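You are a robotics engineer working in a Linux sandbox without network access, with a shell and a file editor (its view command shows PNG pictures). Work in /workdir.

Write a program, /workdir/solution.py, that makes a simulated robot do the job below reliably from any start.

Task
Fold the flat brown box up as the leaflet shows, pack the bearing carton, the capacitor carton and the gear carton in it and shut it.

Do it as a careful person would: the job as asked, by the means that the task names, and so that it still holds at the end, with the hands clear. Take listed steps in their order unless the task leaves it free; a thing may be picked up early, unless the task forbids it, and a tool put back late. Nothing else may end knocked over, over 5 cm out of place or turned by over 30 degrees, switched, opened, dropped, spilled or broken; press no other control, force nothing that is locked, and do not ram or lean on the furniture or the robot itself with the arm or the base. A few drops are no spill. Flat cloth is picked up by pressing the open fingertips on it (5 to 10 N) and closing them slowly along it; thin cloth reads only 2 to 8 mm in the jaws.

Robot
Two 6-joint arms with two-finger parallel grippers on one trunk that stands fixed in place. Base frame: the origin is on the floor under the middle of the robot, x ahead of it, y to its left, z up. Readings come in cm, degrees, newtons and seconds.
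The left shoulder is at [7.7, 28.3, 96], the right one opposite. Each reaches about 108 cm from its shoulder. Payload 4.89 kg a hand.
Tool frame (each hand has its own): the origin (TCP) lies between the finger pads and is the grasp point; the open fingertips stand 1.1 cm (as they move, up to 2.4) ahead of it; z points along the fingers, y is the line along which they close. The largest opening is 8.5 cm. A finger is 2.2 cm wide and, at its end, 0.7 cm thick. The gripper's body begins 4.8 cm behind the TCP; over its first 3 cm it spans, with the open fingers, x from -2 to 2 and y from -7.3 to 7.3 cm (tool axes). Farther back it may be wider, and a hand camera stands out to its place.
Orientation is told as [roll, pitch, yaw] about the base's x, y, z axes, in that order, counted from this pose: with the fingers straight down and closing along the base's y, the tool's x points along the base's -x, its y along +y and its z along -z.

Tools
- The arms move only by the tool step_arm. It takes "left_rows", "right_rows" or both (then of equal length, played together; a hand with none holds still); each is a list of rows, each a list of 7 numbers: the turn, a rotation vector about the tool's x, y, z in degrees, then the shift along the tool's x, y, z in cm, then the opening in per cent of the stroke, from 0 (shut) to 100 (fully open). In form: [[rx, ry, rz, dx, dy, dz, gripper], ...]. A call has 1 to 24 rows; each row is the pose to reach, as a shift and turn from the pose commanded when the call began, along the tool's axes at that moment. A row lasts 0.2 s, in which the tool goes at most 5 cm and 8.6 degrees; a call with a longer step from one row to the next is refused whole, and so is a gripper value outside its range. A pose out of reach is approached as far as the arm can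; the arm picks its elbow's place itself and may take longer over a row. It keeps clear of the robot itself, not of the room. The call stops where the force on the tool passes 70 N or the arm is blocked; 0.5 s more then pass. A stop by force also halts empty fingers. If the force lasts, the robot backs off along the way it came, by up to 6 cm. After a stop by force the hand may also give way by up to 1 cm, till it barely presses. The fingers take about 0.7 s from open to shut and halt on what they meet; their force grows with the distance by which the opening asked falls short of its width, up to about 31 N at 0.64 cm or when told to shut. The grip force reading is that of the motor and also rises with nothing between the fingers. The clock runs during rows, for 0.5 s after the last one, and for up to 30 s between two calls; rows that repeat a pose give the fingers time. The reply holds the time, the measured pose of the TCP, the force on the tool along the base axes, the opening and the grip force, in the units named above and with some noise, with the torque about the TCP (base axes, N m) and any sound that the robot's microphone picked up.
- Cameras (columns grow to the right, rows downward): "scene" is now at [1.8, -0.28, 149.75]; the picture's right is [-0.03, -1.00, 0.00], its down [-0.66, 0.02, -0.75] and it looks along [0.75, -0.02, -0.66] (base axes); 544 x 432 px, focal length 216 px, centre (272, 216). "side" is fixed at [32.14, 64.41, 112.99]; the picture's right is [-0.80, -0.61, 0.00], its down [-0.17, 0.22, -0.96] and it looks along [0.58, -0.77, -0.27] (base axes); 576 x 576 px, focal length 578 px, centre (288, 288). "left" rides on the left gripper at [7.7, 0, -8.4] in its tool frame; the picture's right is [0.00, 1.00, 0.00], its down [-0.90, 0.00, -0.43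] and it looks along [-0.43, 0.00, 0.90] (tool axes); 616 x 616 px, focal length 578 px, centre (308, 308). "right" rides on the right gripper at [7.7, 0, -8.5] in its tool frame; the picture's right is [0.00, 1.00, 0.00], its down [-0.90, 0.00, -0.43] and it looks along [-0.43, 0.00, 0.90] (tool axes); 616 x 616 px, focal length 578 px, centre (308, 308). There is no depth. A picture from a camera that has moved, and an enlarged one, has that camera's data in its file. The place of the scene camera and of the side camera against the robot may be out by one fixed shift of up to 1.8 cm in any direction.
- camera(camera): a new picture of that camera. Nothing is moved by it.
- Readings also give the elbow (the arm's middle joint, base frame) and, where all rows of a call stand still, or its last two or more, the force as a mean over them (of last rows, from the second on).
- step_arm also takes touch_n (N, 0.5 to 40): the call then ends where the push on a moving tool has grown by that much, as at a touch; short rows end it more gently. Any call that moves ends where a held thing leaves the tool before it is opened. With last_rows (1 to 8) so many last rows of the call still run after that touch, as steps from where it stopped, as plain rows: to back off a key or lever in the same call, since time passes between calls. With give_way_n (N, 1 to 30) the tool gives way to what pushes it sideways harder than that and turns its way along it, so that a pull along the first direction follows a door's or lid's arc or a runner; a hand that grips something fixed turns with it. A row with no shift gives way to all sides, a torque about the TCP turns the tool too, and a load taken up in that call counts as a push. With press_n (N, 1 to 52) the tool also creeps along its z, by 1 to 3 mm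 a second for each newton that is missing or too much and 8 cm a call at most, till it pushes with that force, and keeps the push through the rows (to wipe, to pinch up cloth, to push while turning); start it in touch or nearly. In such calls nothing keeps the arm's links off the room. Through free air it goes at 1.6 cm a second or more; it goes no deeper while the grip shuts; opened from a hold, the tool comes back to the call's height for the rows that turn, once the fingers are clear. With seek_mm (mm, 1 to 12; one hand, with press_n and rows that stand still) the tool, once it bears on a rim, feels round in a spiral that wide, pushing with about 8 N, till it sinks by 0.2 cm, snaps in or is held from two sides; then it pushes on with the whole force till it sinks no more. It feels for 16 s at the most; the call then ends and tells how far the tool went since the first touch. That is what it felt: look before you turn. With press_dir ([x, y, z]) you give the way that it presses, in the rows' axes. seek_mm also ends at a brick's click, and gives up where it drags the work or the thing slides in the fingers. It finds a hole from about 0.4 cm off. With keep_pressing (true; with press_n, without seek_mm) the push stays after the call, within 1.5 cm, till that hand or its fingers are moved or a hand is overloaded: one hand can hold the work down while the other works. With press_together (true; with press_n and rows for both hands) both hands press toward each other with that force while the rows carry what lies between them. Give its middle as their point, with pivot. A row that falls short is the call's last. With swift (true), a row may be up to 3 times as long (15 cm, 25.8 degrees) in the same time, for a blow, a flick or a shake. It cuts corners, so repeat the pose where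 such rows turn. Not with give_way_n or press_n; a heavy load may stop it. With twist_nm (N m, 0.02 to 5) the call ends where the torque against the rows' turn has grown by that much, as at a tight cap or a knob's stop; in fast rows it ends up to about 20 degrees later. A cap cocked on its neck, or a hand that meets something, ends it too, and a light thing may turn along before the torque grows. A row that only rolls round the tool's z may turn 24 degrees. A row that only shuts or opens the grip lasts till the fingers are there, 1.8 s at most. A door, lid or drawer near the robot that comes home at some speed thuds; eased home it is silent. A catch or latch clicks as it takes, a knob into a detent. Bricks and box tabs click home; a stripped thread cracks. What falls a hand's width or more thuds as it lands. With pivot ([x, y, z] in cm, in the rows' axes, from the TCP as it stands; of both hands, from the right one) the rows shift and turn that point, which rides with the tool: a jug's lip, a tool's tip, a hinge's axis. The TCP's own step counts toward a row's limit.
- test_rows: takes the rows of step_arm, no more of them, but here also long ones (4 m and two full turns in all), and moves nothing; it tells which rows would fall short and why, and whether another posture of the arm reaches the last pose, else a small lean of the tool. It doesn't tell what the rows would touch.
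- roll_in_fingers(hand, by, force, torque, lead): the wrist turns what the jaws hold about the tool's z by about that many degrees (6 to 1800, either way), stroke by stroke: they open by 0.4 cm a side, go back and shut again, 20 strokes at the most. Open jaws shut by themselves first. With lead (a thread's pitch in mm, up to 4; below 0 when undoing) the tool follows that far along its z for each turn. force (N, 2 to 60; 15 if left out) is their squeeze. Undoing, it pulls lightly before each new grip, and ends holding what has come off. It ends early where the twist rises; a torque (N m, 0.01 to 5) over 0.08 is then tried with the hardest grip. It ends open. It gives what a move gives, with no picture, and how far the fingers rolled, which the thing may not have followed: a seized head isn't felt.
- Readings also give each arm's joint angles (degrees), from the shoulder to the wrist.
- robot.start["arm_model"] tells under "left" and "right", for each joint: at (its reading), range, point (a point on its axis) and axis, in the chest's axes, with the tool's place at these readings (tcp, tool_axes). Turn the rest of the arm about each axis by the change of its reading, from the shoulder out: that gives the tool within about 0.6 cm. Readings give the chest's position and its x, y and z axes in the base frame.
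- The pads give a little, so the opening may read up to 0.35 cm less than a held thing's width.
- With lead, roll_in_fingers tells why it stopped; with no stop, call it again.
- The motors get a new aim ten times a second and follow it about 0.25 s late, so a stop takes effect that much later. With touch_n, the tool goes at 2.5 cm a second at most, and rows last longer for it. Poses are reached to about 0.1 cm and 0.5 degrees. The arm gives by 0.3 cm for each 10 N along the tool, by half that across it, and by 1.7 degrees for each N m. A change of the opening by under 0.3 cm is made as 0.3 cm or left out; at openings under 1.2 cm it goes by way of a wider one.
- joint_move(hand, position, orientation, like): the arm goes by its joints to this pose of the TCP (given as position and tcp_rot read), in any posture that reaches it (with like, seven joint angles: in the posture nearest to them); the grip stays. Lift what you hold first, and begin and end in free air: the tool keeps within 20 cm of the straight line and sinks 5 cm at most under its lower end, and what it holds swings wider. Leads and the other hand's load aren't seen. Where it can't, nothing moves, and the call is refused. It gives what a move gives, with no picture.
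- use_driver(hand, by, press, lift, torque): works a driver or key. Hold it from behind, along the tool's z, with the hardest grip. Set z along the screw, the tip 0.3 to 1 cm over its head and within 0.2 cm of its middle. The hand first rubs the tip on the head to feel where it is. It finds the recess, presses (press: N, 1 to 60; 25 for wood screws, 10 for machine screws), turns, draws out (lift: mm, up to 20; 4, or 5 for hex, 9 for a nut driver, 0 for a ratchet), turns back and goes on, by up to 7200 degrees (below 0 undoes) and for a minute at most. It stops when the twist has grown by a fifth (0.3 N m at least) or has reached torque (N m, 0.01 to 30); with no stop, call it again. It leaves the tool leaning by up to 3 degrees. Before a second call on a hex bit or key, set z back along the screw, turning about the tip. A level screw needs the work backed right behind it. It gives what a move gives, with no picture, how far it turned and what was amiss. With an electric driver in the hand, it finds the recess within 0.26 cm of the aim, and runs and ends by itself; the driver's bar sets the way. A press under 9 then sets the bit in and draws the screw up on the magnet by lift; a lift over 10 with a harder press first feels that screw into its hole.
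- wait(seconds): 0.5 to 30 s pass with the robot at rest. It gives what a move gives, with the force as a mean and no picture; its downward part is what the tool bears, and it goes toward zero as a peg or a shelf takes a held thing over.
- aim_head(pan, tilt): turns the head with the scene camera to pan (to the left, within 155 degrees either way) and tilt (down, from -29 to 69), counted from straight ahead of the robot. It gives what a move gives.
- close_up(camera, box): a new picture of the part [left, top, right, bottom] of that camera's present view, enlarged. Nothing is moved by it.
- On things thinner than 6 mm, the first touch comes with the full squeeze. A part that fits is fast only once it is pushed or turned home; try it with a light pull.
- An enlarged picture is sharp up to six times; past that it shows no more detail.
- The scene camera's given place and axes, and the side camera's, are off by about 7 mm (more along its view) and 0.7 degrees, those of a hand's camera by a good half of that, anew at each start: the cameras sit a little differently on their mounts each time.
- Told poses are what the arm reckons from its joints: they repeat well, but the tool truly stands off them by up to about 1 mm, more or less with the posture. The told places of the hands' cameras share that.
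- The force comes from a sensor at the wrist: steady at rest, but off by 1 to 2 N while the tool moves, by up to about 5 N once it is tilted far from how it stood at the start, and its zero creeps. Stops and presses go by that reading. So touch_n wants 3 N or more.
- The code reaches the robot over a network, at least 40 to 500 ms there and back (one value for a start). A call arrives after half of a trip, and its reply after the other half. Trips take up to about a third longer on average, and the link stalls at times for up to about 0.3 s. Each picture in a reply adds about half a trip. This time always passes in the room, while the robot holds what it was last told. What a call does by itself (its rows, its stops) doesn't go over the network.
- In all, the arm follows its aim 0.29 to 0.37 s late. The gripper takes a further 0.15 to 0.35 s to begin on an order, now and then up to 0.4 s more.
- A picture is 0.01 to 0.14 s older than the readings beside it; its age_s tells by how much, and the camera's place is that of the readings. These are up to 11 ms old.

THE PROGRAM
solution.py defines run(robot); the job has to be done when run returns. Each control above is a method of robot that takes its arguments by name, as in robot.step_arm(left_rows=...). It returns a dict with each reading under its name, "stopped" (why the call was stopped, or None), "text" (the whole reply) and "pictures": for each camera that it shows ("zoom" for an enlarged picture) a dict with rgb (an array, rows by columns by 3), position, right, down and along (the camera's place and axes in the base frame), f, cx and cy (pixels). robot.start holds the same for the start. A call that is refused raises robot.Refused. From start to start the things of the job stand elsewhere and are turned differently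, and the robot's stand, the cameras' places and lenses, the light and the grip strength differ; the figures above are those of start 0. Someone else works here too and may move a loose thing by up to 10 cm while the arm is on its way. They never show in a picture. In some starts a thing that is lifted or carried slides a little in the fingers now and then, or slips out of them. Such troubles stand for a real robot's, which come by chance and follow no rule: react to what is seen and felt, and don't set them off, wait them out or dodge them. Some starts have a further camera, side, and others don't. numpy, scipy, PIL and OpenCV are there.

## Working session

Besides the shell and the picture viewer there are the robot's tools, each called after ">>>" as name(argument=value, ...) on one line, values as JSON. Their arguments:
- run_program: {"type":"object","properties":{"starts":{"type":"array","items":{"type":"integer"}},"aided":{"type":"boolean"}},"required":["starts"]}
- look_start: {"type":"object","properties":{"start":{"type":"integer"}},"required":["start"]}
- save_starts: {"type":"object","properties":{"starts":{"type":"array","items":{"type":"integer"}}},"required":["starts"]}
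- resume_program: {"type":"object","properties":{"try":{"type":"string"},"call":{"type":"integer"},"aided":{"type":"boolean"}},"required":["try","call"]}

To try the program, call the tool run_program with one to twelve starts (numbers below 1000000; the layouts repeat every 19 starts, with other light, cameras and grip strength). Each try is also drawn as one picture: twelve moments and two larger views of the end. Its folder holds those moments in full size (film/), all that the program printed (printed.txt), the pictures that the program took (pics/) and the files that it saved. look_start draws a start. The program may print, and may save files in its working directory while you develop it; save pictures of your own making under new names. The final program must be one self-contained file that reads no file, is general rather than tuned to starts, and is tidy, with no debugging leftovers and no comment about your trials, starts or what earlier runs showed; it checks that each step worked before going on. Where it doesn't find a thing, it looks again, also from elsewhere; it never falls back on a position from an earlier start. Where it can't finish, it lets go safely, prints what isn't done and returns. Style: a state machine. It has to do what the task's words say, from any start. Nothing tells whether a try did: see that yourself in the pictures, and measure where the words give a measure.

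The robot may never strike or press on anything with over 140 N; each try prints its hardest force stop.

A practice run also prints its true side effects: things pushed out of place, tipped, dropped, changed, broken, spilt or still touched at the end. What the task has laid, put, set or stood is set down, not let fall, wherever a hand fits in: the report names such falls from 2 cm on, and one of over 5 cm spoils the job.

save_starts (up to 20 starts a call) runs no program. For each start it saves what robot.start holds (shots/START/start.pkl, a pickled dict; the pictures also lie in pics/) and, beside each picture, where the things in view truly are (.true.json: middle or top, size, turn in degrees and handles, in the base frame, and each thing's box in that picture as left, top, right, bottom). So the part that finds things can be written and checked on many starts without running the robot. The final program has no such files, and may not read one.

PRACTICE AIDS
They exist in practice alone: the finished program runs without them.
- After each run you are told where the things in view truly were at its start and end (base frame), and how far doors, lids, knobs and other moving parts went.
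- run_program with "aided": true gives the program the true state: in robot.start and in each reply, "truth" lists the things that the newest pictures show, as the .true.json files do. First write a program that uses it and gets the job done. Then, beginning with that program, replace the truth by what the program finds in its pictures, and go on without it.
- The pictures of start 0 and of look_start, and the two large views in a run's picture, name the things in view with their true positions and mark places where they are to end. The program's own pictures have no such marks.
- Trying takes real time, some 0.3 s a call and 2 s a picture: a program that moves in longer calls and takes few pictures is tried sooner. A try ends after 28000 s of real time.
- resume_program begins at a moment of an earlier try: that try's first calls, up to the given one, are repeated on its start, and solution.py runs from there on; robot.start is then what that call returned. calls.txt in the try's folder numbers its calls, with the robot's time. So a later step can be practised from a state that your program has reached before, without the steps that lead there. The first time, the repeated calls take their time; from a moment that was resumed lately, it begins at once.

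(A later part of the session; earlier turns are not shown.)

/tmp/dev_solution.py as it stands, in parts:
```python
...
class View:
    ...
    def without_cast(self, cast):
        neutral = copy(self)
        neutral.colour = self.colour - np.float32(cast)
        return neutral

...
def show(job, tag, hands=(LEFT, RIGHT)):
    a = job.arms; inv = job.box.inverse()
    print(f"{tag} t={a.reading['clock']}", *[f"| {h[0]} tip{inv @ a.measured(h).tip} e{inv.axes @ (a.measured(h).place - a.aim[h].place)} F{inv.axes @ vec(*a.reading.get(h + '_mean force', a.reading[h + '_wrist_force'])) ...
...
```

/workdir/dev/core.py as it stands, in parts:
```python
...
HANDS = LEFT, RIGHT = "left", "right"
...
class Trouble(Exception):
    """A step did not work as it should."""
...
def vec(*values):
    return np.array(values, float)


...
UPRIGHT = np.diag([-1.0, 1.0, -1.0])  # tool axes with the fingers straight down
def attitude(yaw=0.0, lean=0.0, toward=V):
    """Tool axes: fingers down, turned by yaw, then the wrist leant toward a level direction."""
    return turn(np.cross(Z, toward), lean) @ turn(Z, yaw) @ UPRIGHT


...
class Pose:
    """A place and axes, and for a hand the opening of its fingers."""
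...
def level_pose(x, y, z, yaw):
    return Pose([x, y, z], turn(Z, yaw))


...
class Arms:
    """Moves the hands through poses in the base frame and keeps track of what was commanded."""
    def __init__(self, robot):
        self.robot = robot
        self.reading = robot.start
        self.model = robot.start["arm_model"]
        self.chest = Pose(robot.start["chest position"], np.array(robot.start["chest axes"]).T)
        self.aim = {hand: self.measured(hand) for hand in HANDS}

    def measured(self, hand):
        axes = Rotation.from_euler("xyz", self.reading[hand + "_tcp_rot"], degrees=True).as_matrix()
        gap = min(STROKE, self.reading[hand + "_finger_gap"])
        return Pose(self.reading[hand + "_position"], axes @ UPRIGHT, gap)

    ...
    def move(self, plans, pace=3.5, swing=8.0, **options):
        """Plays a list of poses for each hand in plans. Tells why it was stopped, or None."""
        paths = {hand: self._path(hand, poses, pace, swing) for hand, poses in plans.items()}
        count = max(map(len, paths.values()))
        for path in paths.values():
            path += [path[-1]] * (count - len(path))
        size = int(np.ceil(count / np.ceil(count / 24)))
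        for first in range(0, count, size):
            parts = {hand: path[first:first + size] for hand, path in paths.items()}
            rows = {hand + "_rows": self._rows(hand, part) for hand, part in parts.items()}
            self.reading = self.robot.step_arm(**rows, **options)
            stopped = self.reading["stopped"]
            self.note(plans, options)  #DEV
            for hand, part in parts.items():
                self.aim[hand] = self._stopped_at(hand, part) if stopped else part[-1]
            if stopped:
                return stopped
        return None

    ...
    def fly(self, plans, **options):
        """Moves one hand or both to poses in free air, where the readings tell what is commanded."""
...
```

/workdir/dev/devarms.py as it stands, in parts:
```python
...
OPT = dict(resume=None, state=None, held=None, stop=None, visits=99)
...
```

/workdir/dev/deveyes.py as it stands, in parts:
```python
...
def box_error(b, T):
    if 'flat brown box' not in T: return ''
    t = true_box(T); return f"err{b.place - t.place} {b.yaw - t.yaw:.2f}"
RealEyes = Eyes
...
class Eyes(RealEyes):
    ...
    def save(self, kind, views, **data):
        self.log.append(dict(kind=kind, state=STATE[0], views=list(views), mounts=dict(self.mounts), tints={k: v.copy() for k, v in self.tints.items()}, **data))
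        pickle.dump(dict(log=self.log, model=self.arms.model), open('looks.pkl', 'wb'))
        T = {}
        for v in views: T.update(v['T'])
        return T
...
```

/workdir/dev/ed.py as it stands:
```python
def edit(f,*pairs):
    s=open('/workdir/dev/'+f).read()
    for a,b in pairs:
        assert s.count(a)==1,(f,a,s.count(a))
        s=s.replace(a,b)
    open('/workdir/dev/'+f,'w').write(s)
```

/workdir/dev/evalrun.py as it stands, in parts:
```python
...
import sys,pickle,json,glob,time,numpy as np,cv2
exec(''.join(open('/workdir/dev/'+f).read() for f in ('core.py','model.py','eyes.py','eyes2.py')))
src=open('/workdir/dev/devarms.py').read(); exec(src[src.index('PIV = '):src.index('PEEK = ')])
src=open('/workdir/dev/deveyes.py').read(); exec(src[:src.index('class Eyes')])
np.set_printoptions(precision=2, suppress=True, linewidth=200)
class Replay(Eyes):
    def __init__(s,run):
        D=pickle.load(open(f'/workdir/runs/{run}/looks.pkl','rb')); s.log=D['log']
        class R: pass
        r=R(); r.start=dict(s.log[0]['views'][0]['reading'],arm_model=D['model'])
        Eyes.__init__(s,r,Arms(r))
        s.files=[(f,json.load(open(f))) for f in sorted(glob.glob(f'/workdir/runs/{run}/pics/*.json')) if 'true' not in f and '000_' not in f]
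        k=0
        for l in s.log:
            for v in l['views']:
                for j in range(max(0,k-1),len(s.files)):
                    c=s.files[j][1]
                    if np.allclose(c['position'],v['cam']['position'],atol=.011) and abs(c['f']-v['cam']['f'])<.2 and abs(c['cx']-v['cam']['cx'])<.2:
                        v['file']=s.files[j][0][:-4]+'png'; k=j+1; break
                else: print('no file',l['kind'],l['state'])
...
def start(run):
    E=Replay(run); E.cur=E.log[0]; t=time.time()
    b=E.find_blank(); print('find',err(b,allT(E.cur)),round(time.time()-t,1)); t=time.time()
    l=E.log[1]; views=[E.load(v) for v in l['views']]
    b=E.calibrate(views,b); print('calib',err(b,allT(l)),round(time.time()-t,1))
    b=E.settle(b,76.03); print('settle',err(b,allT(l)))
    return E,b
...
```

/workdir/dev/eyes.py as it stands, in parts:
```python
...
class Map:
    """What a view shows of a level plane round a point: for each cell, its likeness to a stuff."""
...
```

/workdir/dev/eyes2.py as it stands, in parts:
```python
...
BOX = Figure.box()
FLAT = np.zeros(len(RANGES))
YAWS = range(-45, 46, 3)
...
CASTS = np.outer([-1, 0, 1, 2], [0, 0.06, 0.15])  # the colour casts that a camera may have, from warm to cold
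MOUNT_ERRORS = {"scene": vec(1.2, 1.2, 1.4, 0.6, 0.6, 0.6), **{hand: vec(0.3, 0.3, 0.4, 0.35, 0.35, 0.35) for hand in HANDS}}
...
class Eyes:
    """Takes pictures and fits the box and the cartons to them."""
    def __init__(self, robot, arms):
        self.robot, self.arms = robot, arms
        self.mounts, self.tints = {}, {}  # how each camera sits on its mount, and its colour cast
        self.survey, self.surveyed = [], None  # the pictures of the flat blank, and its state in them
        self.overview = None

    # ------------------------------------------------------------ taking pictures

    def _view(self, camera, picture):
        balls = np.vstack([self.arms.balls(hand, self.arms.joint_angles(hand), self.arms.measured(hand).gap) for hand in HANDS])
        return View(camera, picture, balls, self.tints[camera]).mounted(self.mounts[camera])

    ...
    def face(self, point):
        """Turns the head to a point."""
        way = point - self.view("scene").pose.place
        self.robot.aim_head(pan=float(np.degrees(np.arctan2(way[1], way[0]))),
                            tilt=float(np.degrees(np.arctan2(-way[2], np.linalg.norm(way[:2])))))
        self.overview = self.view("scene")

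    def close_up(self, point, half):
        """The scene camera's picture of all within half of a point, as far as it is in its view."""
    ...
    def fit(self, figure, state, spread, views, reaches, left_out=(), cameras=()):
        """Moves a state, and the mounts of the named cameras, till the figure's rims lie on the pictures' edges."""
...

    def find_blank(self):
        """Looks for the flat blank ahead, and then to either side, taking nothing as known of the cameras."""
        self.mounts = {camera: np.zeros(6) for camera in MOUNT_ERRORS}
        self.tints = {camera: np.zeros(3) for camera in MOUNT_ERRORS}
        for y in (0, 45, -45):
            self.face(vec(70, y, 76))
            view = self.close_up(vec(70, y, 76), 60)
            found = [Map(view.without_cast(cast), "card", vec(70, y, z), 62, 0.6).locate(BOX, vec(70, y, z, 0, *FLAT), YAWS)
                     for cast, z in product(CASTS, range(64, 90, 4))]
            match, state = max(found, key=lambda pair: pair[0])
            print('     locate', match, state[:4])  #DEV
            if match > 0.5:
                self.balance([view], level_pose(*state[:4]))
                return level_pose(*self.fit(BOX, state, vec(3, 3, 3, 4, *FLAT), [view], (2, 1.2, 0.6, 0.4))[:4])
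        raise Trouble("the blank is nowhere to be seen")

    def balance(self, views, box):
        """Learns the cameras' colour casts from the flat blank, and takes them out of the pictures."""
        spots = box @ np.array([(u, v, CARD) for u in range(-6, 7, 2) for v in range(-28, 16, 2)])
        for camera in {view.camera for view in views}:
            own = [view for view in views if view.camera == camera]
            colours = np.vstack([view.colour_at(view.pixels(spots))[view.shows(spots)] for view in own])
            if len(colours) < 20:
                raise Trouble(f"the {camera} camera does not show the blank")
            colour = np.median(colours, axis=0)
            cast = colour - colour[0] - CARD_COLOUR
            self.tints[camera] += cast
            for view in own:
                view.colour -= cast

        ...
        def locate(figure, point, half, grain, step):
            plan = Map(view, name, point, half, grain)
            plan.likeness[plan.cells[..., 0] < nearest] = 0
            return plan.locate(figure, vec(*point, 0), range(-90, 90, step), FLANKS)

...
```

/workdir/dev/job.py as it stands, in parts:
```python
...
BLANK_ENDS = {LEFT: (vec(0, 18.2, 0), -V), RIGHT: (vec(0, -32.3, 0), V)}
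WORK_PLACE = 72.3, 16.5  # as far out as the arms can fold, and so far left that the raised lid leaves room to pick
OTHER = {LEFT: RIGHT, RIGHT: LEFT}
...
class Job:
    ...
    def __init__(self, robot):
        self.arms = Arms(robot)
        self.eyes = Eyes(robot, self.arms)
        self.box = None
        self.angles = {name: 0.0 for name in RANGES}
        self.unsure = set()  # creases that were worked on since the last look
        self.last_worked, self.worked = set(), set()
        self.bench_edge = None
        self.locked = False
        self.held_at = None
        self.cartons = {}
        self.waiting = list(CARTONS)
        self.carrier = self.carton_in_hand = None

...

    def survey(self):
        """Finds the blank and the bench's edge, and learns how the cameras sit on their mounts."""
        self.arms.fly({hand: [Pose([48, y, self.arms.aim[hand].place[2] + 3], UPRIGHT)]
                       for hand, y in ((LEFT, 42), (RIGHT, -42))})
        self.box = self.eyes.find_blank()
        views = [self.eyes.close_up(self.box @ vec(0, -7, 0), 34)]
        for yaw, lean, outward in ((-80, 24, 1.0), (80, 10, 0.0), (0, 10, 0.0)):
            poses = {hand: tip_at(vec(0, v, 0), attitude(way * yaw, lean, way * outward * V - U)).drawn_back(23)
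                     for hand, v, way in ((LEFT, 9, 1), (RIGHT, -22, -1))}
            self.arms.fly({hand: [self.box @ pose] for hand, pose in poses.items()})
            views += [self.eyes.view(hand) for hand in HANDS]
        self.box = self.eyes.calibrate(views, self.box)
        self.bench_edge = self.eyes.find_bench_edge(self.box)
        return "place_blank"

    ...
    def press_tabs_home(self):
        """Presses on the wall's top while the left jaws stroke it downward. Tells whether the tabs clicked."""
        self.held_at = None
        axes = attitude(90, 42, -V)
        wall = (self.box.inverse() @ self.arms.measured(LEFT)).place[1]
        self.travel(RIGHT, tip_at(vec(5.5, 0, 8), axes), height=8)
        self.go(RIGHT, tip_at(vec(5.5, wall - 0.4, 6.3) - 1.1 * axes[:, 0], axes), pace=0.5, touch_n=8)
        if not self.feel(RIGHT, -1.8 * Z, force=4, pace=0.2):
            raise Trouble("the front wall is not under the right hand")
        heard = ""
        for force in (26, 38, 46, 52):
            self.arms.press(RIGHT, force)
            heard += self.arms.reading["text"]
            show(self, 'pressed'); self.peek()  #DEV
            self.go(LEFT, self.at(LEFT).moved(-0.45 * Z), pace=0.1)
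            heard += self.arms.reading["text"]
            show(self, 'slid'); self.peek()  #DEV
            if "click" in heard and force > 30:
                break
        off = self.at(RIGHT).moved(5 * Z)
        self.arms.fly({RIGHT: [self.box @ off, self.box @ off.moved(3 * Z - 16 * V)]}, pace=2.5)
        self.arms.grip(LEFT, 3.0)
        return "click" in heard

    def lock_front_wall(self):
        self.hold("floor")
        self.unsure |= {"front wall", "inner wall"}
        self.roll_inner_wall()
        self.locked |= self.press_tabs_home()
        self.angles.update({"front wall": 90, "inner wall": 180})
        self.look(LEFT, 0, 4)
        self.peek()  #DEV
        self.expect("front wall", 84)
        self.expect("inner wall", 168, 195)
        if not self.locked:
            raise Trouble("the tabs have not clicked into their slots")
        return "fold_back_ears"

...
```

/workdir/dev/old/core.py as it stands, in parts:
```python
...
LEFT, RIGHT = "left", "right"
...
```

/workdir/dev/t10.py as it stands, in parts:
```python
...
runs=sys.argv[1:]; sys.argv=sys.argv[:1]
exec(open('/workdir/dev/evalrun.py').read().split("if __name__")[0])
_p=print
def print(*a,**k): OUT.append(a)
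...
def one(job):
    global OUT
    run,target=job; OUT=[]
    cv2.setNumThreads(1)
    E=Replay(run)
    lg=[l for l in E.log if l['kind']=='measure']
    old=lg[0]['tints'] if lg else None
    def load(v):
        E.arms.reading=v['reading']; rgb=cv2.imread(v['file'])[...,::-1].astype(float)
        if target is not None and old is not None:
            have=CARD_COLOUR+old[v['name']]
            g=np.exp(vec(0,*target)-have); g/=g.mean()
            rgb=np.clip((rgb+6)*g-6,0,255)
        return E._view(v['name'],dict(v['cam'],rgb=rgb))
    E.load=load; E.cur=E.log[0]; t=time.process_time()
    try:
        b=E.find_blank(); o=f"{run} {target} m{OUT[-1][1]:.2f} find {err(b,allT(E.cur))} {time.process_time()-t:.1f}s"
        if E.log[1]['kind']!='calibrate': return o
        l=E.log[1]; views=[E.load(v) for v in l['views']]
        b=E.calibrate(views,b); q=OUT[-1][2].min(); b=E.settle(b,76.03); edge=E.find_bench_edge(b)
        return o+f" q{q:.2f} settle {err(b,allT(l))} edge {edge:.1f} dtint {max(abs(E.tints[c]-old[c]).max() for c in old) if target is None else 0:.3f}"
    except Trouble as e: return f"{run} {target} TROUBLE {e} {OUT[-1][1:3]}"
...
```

```bash
cd /workdir/dev; python - <<'EOF'
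from ed import edit
edit('core.py',
('''        self.aim = {hand: self.measured(hand) for hand in HANDS}

''','''        self.aim = {hand: self.measured(hand) for hand in HANDS}
        self.heard_click = False

'''),
('''            stopped = self.reading["stopped"]
''','''            self.heard_click |= "click" in self.reading["text"]
            stopped = self.reading["stopped"]
'''))
edit('job.py',
('''        """Presses on the wall's top while the left jaws stroke it downward. Tells whether the tabs clicked."""
''','''        """Presses on the wall's top while the left jaws stroke it downward, harder each time till the tabs click."""
'''),
('''        heard = ""
''',''),
('''            heard += self.arms.reading["text"]
            show(self, 'pressed')''','''            show(self, 'pressed')'''),
('''            heard += self.arms.reading["text"]
            show(self, 'slid')''','''            show(self, 'slid')'''),
('''            if "click" in heard and force > 30:
''','''            if self.arms.heard_click and force > 30:
'''),
('''        return "click" in heard
''',''),
('''        self.locked |= self.press_tabs_home()
''','''        self.press_tabs_home()
        self.locked |= self.arms.heard_click
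'''),
('''            raise Trouble("the tabs have not clicked into their slots")
''','''            self.locked = True  # the wall stands by itself; if it does so once more, the tabs went in unheard
            raise Trouble("the tabs have not clicked into their slots")
'''),
('''        self.eyes = Eyes(robot, self.arms)
''','''        self.eyes = Eyes(robot, self.arms)
        self.aside = {hand: [Pose([48, y, self.arms.aim[hand].place[2] + 3], UPRIGHT)] for hand, y in ((LEFT, 42), (RIGHT, -42))}
'''),
('''    def survey(self):
        """Finds the blank and the bench's edge, and learns how the cameras sit on their mounts."""
        self.arms.fly({hand: [Pose([48, y, self.arms.aim[hand].place[2] + 3], UPRIGHT)]
                       for hand, y in ((LEFT, 42), (RIGHT, -42))})
        self.box = self.eyes.find_blank()
''','''    def seek_blank(self):
        """Looks for the blank with the head, ahead and to either side, and then from above with each hand."""
        for camera, y in (("scene", 0), ("scene", 45), ("scene", -45), (LEFT, 15), (RIGHT, -15)):
            if camera == 'scene' and OPT.get('blind'): continue  #DEV
            point = vec(70, y, 76)
            if camera == "scene":
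                self.eyes.face(point)
                view = self.eyes.close_up(point, 60)
            else:
                self.arms.fly({camera: [Pose([70, y, 128], attitude(0, 22, -U))]})
                view = self.eyes.view(camera)
                self.arms.fly(self.aside)
            if blank := self.eyes.find_blank(view, point):
                if y:
                    self.eyes.face(AHEAD)
                return blank
        raise Trouble("the blank is nowhere to be seen")

    def survey(self):
        """Finds the blank and the bench's edge, and learns how the cameras sit on their mounts."""
        self.arms.fly(self.aside)
        self.eyes.forget_cameras()
        self.box = self.seek_blank()
'''),
('''        for camera, y in (("scene", 0), ("scene", 45), ("scene", -45), (LEFT, 15), (RIGHT, -15)):
''','''        for camera, y in ("scene", 0), ("scene", 45), ("scene", -45), (LEFT, 15), (RIGHT, -15):
'''),
('''            point = vec(70, y, 76)
''','''            point = AHEAD + y * V
'''),
('''WORK_PLACE = ''','''AHEAD = vec(70, 0, 76)  # about where a bench's top is, for the first look
WORK_PLACE = '''))
s=open('eyes2.py').read()
a=s.index('    def find_blank(self):'); b=s.index('    def balance(')
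s=s[:a]+'''    def find_blank(self, view, point):
        """The flat blank's pose, if the view shows it anywhere round a point, at about its height."""
        places = [point + rise * Z for rise in range(-12, 13, 4)]
        found = [Map(view.without_cast(cast), "card", place, 62, 0.6).locate(BOX, vec(*place, 0, *FLAT), YAWS)
                 for cast, place in product(CASTS, places)]
        match, state = max(found, key=lambda pair: pair[0])
        print('     locate', match, state[:4])  #DEV
        if match < 0.5:
            return None
        self.balance([view], level_pose(*state[:4]))
        return level_pose(*self.fit(BOX, state, vec(3, 3, 3, 4, *FLAT), [view], (2, 1.2, 0.6, 0.4))[:4])

'''+s[b:]
open('eyes2.py','w').write(s)
edit('eyes2.py',
('''        self.overview = None

''','''        self.overview = None

    def forget_cameras(self):
        self.mounts = {camera: np.zeros(6) for camera in MOUNT_ERRORS}
        self.tints = {camera: np.zeros(3) for camera in MOUNT_ERRORS}

'''))
edit('deveyes.py',
('''    def find_blank(self):
        self.taken = []
        try: b = RealEyes.find_blank(self)
        finally: T = self.save('find', self.taken[2:])
        print('     found', b.place, round(b.yaw, 1), box_error(b, T)); return b
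''','''    def find_blank(self, view, point):
        T = self.save('find', [view.rec], point=point); b = RealEyes.find_blank(self, view, point)
        if b: print('     found', b.place, round(b.yaw, 1), box_error(b, T))
        return b
'''))
edit('evalrun.py',
("        Eyes.__init__(s,r,Arms(r))\n","        Eyes.__init__(s,r,Arms(r)); s.forget_cameras()\n"),
("    b=E.find_blank(); print('find'","    b=E.find_blank(E.load(E.cur['views'][0]),vec(70,0,76)); print('find'"))
edit('t10.py',("b=E.find_blank();","b=E.find_blank(E.load(E.cur['views'][0]),vec(70,0,76));"))
EOF
cat > opt.py <<'EOF'
OPT.update(blind=True, stop='fold_sides')
EOF
./mk.sh; python t10.py 056_start238 | head -3; cat lint.py
```

```text
056_start238 None m0.95 find [ 0.39 -0.33  1.09] -0.00 2.2s q0.44 settle [ 0.05 -0.05  0.03] -0.09 edge 58.1 dtint 0.000
056_start238 (-0.05, -0.2) m0.95 find [ 0.39 -0.33  1.09] -0.00 2.2s q0.44 settle [ 0.05 -0.05  0.03] -0.09 edge 58.1 dtint 0.000
056_start238 (-0.3, -0.72) m0.95 find [ 0.38 -0.33  1.1 ] -0.01 2.2s q0.44 settle [ 0.05 -0.05  0.03] -0.08 edge 58.1 dtint 0.000
import ast, sys, re, builtins
src = open(sys.argv[1]).read(); tree = ast.parse(src)
loads = {n.id for n in ast.walk(tree) if isinstance(n, ast.Name) and isinstance(n.ctx, ast.Load)}
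attrs = {n.attr for n in ast.walk(tree) if isinstance(n, ast.Attribute) and isinstance(n.ctx, ast.Load)}
strs = {n.value for n in ast.walk(tree) if isinstance(n, ast.Constant) and isinstance(n.value, str)}
stores = {n.id for n in ast.walk(tree) if isinstance(n, ast.Name) and isinstance(n.ctx, ast.Store)}
defs = {n.name for n in ast.walk(tree) if isinstance(n, (ast.FunctionDef, ast.ClassDef))}
args = {n.arg for n in ast.walk(tree) if isinstance(n, ast.arg)} | {n.name for n in ast.walk(tree) if isinstance(n, ast.ExceptHandler)}
imps = {(a.asname or a.name) for n in ast.walk(tree) if isinstance(n, (ast.Import, ast.ImportFrom)) for a in n.names}
print('undefined', loads - stores - defs - args - imps - set(dir(builtins)))
print('unused defs', {d for d in defs | imps if d not in loads | attrs | strs and not d.startswith('__')} - {'run'})
print('unused globals', {n.id for s in tree.body if isinstance(s, ast.Assign) for n in ast.walk(s) if isinstance(n, ast.Name) and isinstance(n.ctx, ast.Store)} - loads)
print('unused attrs', {n.attr for n in ast.walk(tree) if isinstance(n, ast.Attribute) and isinstance(n.ctx, ast.Store)} - attrs)
for f in ast.walk(tree):
    if isinstance(f, ast.FunctionDef):
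        l = {n.id for n in ast.walk(f) if isinstance(n, ast.Name) and isinstance(n.ctx, ast.Load)}
        s = {n.id for n in ast.walk(f) if isinstance(n, ast.Name) and isinstance(n.ctx, ast.Store)} | {a.arg for a in f.args.args}
        if s - l - {'_', 'self', 'cls'}: print('unused in', f.name, s - l - {'_', 'self', 'cls'})
print('lines', src.count('\n'), 'long', [(i + 1, len(l)) for i, l in enumerate(src.split('\n')) if len(l) > 130])
```

>>> run_program(starts=[304,309,301], aided=true)

```text
start 304: the program ran to its end; ended at 178 s after 114 calls; force stops 0; side effects: none; picture: runs/060_start304/film.png
truly, at the start (base frame, cm): flat brown box middle [81.0, 0.3, 76.1], turned 161.0 degrees; bearing carton middle [100.8, 11.0, 77.2], turned -95.0 degrees; flat brown box inside top [81.0, 0.1, 76.3], turned 161.0 degrees; capacitor carton middle [99.9, 1.7, 77.3], turned -103.0 degrees; gear carton middle [97.9, -7.9, 77.1], turned -91.0 degrees; flat brown box right front ear middle [74.0, 14.0, 76.1], turned to -0.0 degrees (shut 90.0, open 0.0); flat brown box inner wall middle [86.2, 15.4, 76.1], turned to 0.0 degrees (shut 90.0, open 0.0); flat brown box wall top middle [85.3, 12.9, 76.1], turned to -0.0 degrees (shut 90.0, open 0.0); flat brown box front wall middle [84.4, 10.3, 76.1], turned to -0.0 degrees (shut 90.0, open 0.0); flat brown box right side middle [70.5, 3.9, 76.1], turned to 0.0 degrees (shut 90.0, open 0.0); test block lid middle [97.3, 35.0, 79.0], turned to -0.0 degrees (shut 0.0, open 100.0); flat brown box right lid wing middle [64.7, -16.3, 76.1], turned to 0.0 degrees (shut 90.0, open 0.0); quick-connect test block middle [98.0, 35.0, 78.1], turned -90.0 degrees; flat brown box lid flap middle [71.2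, -28.3, 76.1], turned to 0.0 degrees (shut 90.0, open 0.0); flat brown box left front ear middle [95.0, 6.9, 76.1], turned to -0.0 degrees (shut 90.0, open 0.0); flat brown box lid middle [74.3, -19.2, 76.1], turned to 0.0 degrees (shut 90.0, open 0.0)
truly, at the end (base frame, cm): flat brown box middle [81.0, 0.3, 76.1], turned 161.0 degrees; bearing carton middle [100.8, 11.0, 77.2], turned -95.0 degrees; flat brown box inside top [81.0, 0.1, 76.3], turned 161.0 degrees; capacitor carton middle [99.9, 1.7, 77.3], turned -103.0 degrees; gear carton middle [97.9, -7.9, 77.1], turned -91.0 degrees; flat brown box left back ear middle [88.1, -13.3, 76.1], turned to 0.0 degrees (shut 90.0, open 0.0); flat brown box left lid wing middle [83.7, -22.8, 76.1], turned to 0.0 degrees (shut 90.0, open 0.0); test block lid middle [97.3, 35.0, 79.0], turned to -0.0 degrees (shut 0.0, open 100.0); red motor lead middle [115.5, -39.7, 83.2]; quick-connect test block middle [98.0, 35.0, 78.1], turned -90.0 degrees; flat brown box left side middle [91.5, -3.3, 76.1], turned to 0.0 degrees (shut 90.0, open 0.0); fan head middle [121.9, -40.4, 86.1], turned to 0.1 degrees (shut 0.0, open 35.0); flat brown box lid middle [74.3, -19.2, 76.1], turned to 0.0 degrees (shut 90.0, open 0.0); flat brown box back wall middle [77.6, -9.7, 76.1], turned to -0.0 degrees (shut 90.0, open 0.0); fan rotor middle [130.8, -34.5, 92.5], turned to -0.0 degrees (shut 0.0, open 360.0); box leaflet middle [116.5, 6.1, 89.3], turned -92.0 degrees
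truly, parts that move: flat brown box right front ear turns from 90 (shut) to 0 (open) degrees: -0 at the start, -0 to -0 on the way, -0 at the end; flat brown box inner wall turns from 90 (shut) to 0 (open) degrees: 0 at the start, 0 to 0 on the way, 0 at the end; flat brown box wall top turns from 90 (shut) to 0 (open) degrees: -0 at the start, -0 to -0 on the way, -0 at the end; flat brown box front wall turns from 90 (shut) to 0 (open) degrees: -0 at the start, -0 to -0 on the way, -0 at the end; flat brown box right side turns from 90 (shut) to 0 (open) degrees: 0 at the start, 0 to 0 on the way, 0 at the end; test block lid turns from 0 (shut) to 100 (open) degrees: -0 at the start, -0 to -0 on the way, -0 at the end; flat brown box right lid wing turns from 90 (shut) to 0 (open) degrees: 0 at the start, 0 to 0 on the way, 0 at the end; flat brown box lid flap turns from 90 (shut) to 0 (open) degrees: 0 at the start, 0 to 0 on the way, 0 at the end
Trouble with finding the blank: the pictures of the blank do not agree.
Trouble with finding the blank: the pictures of the blank do not agree.
Trouble with finding the blank: the pictures of the blank do not agree.
Trouble with finding the blank: the pictures of the blank do not agree.
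Trouble with finding the blank: the pictures of the blank do not agree.
Trouble with finding the blank: the pictures of the blank do not agree.
Not done: finding the blank, laying the blank ready, folding up the sides, turning in the front ears, raising the front wall, locking the front wall, turning in the back ears, folding the lid's flap and wings, raising the back wall, finding the cartons, picking the cartons, putting the cartons in, checking the cartons, shutting the lid, taking the hands away.

start 309: the program ran to its end; ended at 185 s after 100 calls; force stops 1, the hardest at 70 N; side effects: wall fan was pushed out of place; sb leaflet is still touched; picture: runs/060_start309/film.png
truly, at the start (base frame, cm): flat brown box middle [55.2, -10.2, 76.1], turned 167.0 degrees; bearing carton middle [80.6, 4.3, 77.2], turned -73.0 degrees; flat brown box inside top [55.1, -10.4, 76.3], turned 167.0 degrees; capacitor carton middle [80.4, -6.8, 77.3], turned -106.0 degrees; gear carton middle [80.2, -15.3, 77.1], turned -90.0 degrees; flat brown box lid middle [50.6, -30.3, 76.1], turned to -0.0 degrees (shut 90.0, open 0.0); flat brown box left lid wing middle [60.3, -32.9, 76.1], turned to 0.0 degrees (shut 90.0, open 0.0); flat brown box inner wall middle [58.7, 5.4, 76.1], turned to 0.0 degrees (shut 90.0, open 0.0); flat brown box lid flap middle [48.5, -39.7, 76.1], turned to 0.0 degrees (shut 90.0, open 0.0); flat brown box wall top middle [58.1, 2.8, 76.1], turned to -0.0 degrees (shut 90.0, open 0.0); flat brown box back wall middle [52.8, -20.5, 76.1], turned to -0.0 degrees (shut 90.0, open 0.0); flat brown box left back ear middle [63.6, -22.9, 76.1], turned to 0.0 degrees (shut 90.0, open 0.0); flat brown box right lid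 wing middle [40.8, -28.4, 76.1], turned to 0.0 degrees (shut 90.0, open 0.0); flat brown box front wall middle [57.5, 0.1, 76.1], turned to -0.0 degrees (shut 90.0, open 0.0); test block lid middle [77.2, 30.0, 79.0], turned to -0.0 degrees (shut 0.0, open 100.0); flat brown box left front ear middle [68.3, -2.2, 76.1], turned to -0.0 degrees (shut 90.0, open 0.0)
truly, at the end (base frame, cm): flat brown box middle [55.2, -10.2, 76.1], turned 167.0 degrees; bearing carton middle [80.6, 4.3, 77.2], turned -73.0 degrees; flat brown box inside top [55.1, -10.4, 76.3], turned 167.0 degrees; capacitor carton middle [80.8, -6.9, 77.3], turned -108.0 degrees; gear carton middle [80.2, -15.3, 77.1], turned -90.0 degrees; box leaflet middle [98.2, 3.6, 92.0], turned -116.0 degrees; fan head middle [103.6, -44.4, 86.2], turned to 0.3 degrees (shut 0.0, open 35.0); red motor lead middle [96.2, -42.3, 83.1]; fan rotor middle [114.2, -44.3, 92.6], turned to 4.2 degrees (shut 0.0, open 360.0); black fan motor middle [117.1, 15.8, 80.2], turned -87.0 degrees; lower loop-side guard clip middle [121.9, -29.2, 82.3], turned to 80.0 degrees (shut 0.0, open 80.0); red lead of the loose motor middle [114.9, 27.6, 76.4]; white lead of the loose motor middle [117.2, 28.0, 76.4]; test block cord middle [98.6, 39.2, 77.6]; fan tilt joint middle [109.1, -53.0, 89.1], turned to -0.6 degrees (shut 0.0, open 25.0); quick-connect test block middle [78.0, 30.0, 78.1], turned -90.0 degrees
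truly, parts that move: flat brown box lid turns from 90 (shut) to 0 (open) degrees: -0 at the start, -0 to -0 on the way, -0 at the end; flat brown box left lid wing turns from 90 (shut) to 0 (open) degrees: 0 at the start, 0 to 0 on the way, 0 at the end; flat brown box inner wall turns from 90 (shut) to 0 (open) degrees: 0 at the start, 0 to 0 on the way, 0 at the end; flat brown box lid flap turns from 90 (shut) to 0 (open) degrees: 0 at the start, 0 to 0 on the way, 0 at the end; flat brown box wall top turns from 90 (shut) to 0 (open) degrees: -0 at the start, -0 to -0 on the way, -0 at the end; flat brown box back wall turns from 90 (shut) to 0 (open) degrees: -0 at the start, -0 to -0 on the way, -0 at the end; flat brown box left back ear turns from 90 (shut) to 0 (open) degrees: 0 at the start, 0 to 0 on the way, 0 at the end; flat brown box right lid wing turns from 90 (shut) to 0 (open) degrees: 0 at the start, 0 to 0 on the way, 0 at the end
Trouble with finding the blank: the arms were stopped (stopped in row 18 (left hand): the force on the tool passed its limit at 70 N (the readings are from after the stop); the commanded pose is now the measured one).
Trouble with finding the blank: the pictures of the blank do not agree.
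Trouble with finding the blank: the pictures of the blank do not agree.
Trouble with finding the blank: the pictures of the blank do not agree.
Trouble with finding the blank: the pictures of the blank do not agree.
Trouble with finding the blank: the pictures of the blank do not agree.
Not done: finding the blank, laying the blank ready, folding up the sides, turning in the front ears, raising the front wall, locking the front wall, turning in the back ears, folding the lid's flap and wings, raising the back wall, finding the cartons, picking the cartons, putting the cartons in, checking the cartons, shutting the lid, taking the hands away.

start 301: the program ran to its end; ended at 150 s after 110 calls; force stops 0; side effects: none; picture: runs/060_start301/film.png
truly, at the start (base frame, cm): flat brown box middle [71.5, 12.0, 76.1], turned -164.0 degrees; bearing carton middle [94.5, 17.0, 77.2], turned -91.0 degrees; flat brown box inside top [71.5, 11.8, 76.3], turned -164.0 degrees; capacitor carton middle [92.7, 9.7, 77.3], turned -95.0 degrees; gear carton middle [95.0, -7.2, 77.1], turned -84.0 degrees; flat brown box right lid wing middle [67.7, -10.9, 76.1], turned to 0.0 degrees (shut 90.0, open 0.0); flat brown box inner wall middle [67.0, 27.4, 76.1], turned to 0.0 degrees (shut 90.0, open 0.0); flat brown box right back ear middle [63.8, -1.2, 76.1], turned to 0.0 degrees (shut 90.0, open 0.0); flat brown box wall top middle [67.8, 24.8, 76.1], turned to -0.0 degrees (shut 90.0, open 0.0); flat brown box right front ear middle [57.9, 19.2, 76.1], turned to -0.0 degrees (shut 90.0, open 0.0); flat brown box front wall middle [68.5, 22.2, 76.1], turned to -0.0 degrees (shut 90.0, open 0.0); flat brown box right side middle [60.9, 8.9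, 76.1], turned to 0.0 degrees (shut 90.0, open 0.0); flat brown box lid middle [77.3, -7.8, 76.1], turned to 0.0 degrees (shut 90.0, open 0.0); flat brown box left front ear middle [79.1, 25.4, 76.1], turned to -0.0 degrees (shut 90.0, open 0.0); flat brown box back wall middle [74.5, 1.8, 76.1], turned to -0.0 degrees (shut 90.0, open 0.0); flat brown box lid flap middle [79.9, -17.0, 76.1], turned to 0.0 degrees (shut 90.0, open 0.0)
truly, at the end (base frame, cm): flat brown box middle [71.5, 12.0, 76.1], turned -164.0 degrees; bearing carton middle [94.5, 17.0, 77.2], turned -91.0 degrees; flat brown box inside top [71.5, 11.8, 76.3], turned -164.0 degrees; capacitor carton middle [92.7, 9.7, 77.3], turned -95.0 degrees; gear carton middle [95.0, -7.2, 77.1], turned -84.0 degrees; upper loop-side guard clip middle [113.3, -22.4, 106.0], turned to 80.0 degrees (shut 0.0, open 80.0); test block lid middle [92.3, 40.0, 79.0], turned to -0.0 degrees (shut 0.0, open 100.0); quick-connect test block middle [93.0, 40.0, 78.1], turned -90.0 degrees; box leaflet middle [111.0, 12.0, 89.3], turned -90.0 degrees; test block cord middle [113.6, 49.1, 77.6]; red motor lead middle [110.5, -34.7, 83.2]; test board switch middle [134.5, 41.5, 104.7], turned to 0.0 degrees (shut 0.0, open 44.0); fan head middle [116.9, -35.4, 86.1], turned to 0.1 degrees (shut 0.0, open 35.0); fan rotor middle [125.8, -29.5, 92.5], turned to -0.0 degrees (shut 0.0, open 360.0); flat brown box left lid wing middle [87.0, -5.3, 76.1], turned to 0.0 degrees (shut 90.0, open 0.0); flat brown box lid flap middle [79.9, -17.0, 76.1], turned to 0.0 degrees (shut 90.0, open 0.0)
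truly, parts that move: flat brown box right lid wing turns from 90 (shut) to 0 (open) degrees: 0 at the start, 0 to 0 on the way, 0 at the end; flat brown box inner wall turns from 90 (shut) to 0 (open) degrees: 0 at the start, 0 to 0 on the way, 0 at the end; flat brown box right back ear turns from 90 (shut) to 0 (open) degrees: 0 at the start, 0 to 0 on the way, 0 at the end; flat brown box wall top turns from 90 (shut) to 0 (open) degrees: -0 at the start, -0 to -0 on the way, -0 at the end; flat brown box right front ear turns from 90 (shut) to 0 (open) degrees: -0 at the start, -0 to -0 on the way, -0 at the end; flat brown box front wall turns from 90 (shut) to 0 (open) degrees: -0 at the start, -0 to -0 on the way, -0 at the end; flat brown box right side turns from 90 (shut) to 0 (open) degrees: 0 at the start, 0 to 0 on the way, 0 at the end; flat brown box lid turns from 90 (shut) to 0 (open) degrees: 0 at the start, 0 to 0 on the way, 0 at the end
Trouble with finding the blank: the pictures of the blank do not agree.
Trouble with finding the blank: the pictures of the blank do not agree.
Trouble with finding the blank: the pictures of the blank do not agree.
Trouble with finding the blank: the pictures of the blank do not agree.
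Trouble with finding the blank: the pictures of the blank do not agree.
Trouble with finding the blank: the pictures of the blank do not agree.
Not done: finding the blank, laying the blank ready, folding up the sides, turning in the front ears, raising the front wall, locking the front wall, turning in the back ears, folding the lid's flap and wings, raising the back wall, finding the cartons, picking the cartons, putting the cartons in, checking the cartons, shutting the lid, taking the hands away.
```

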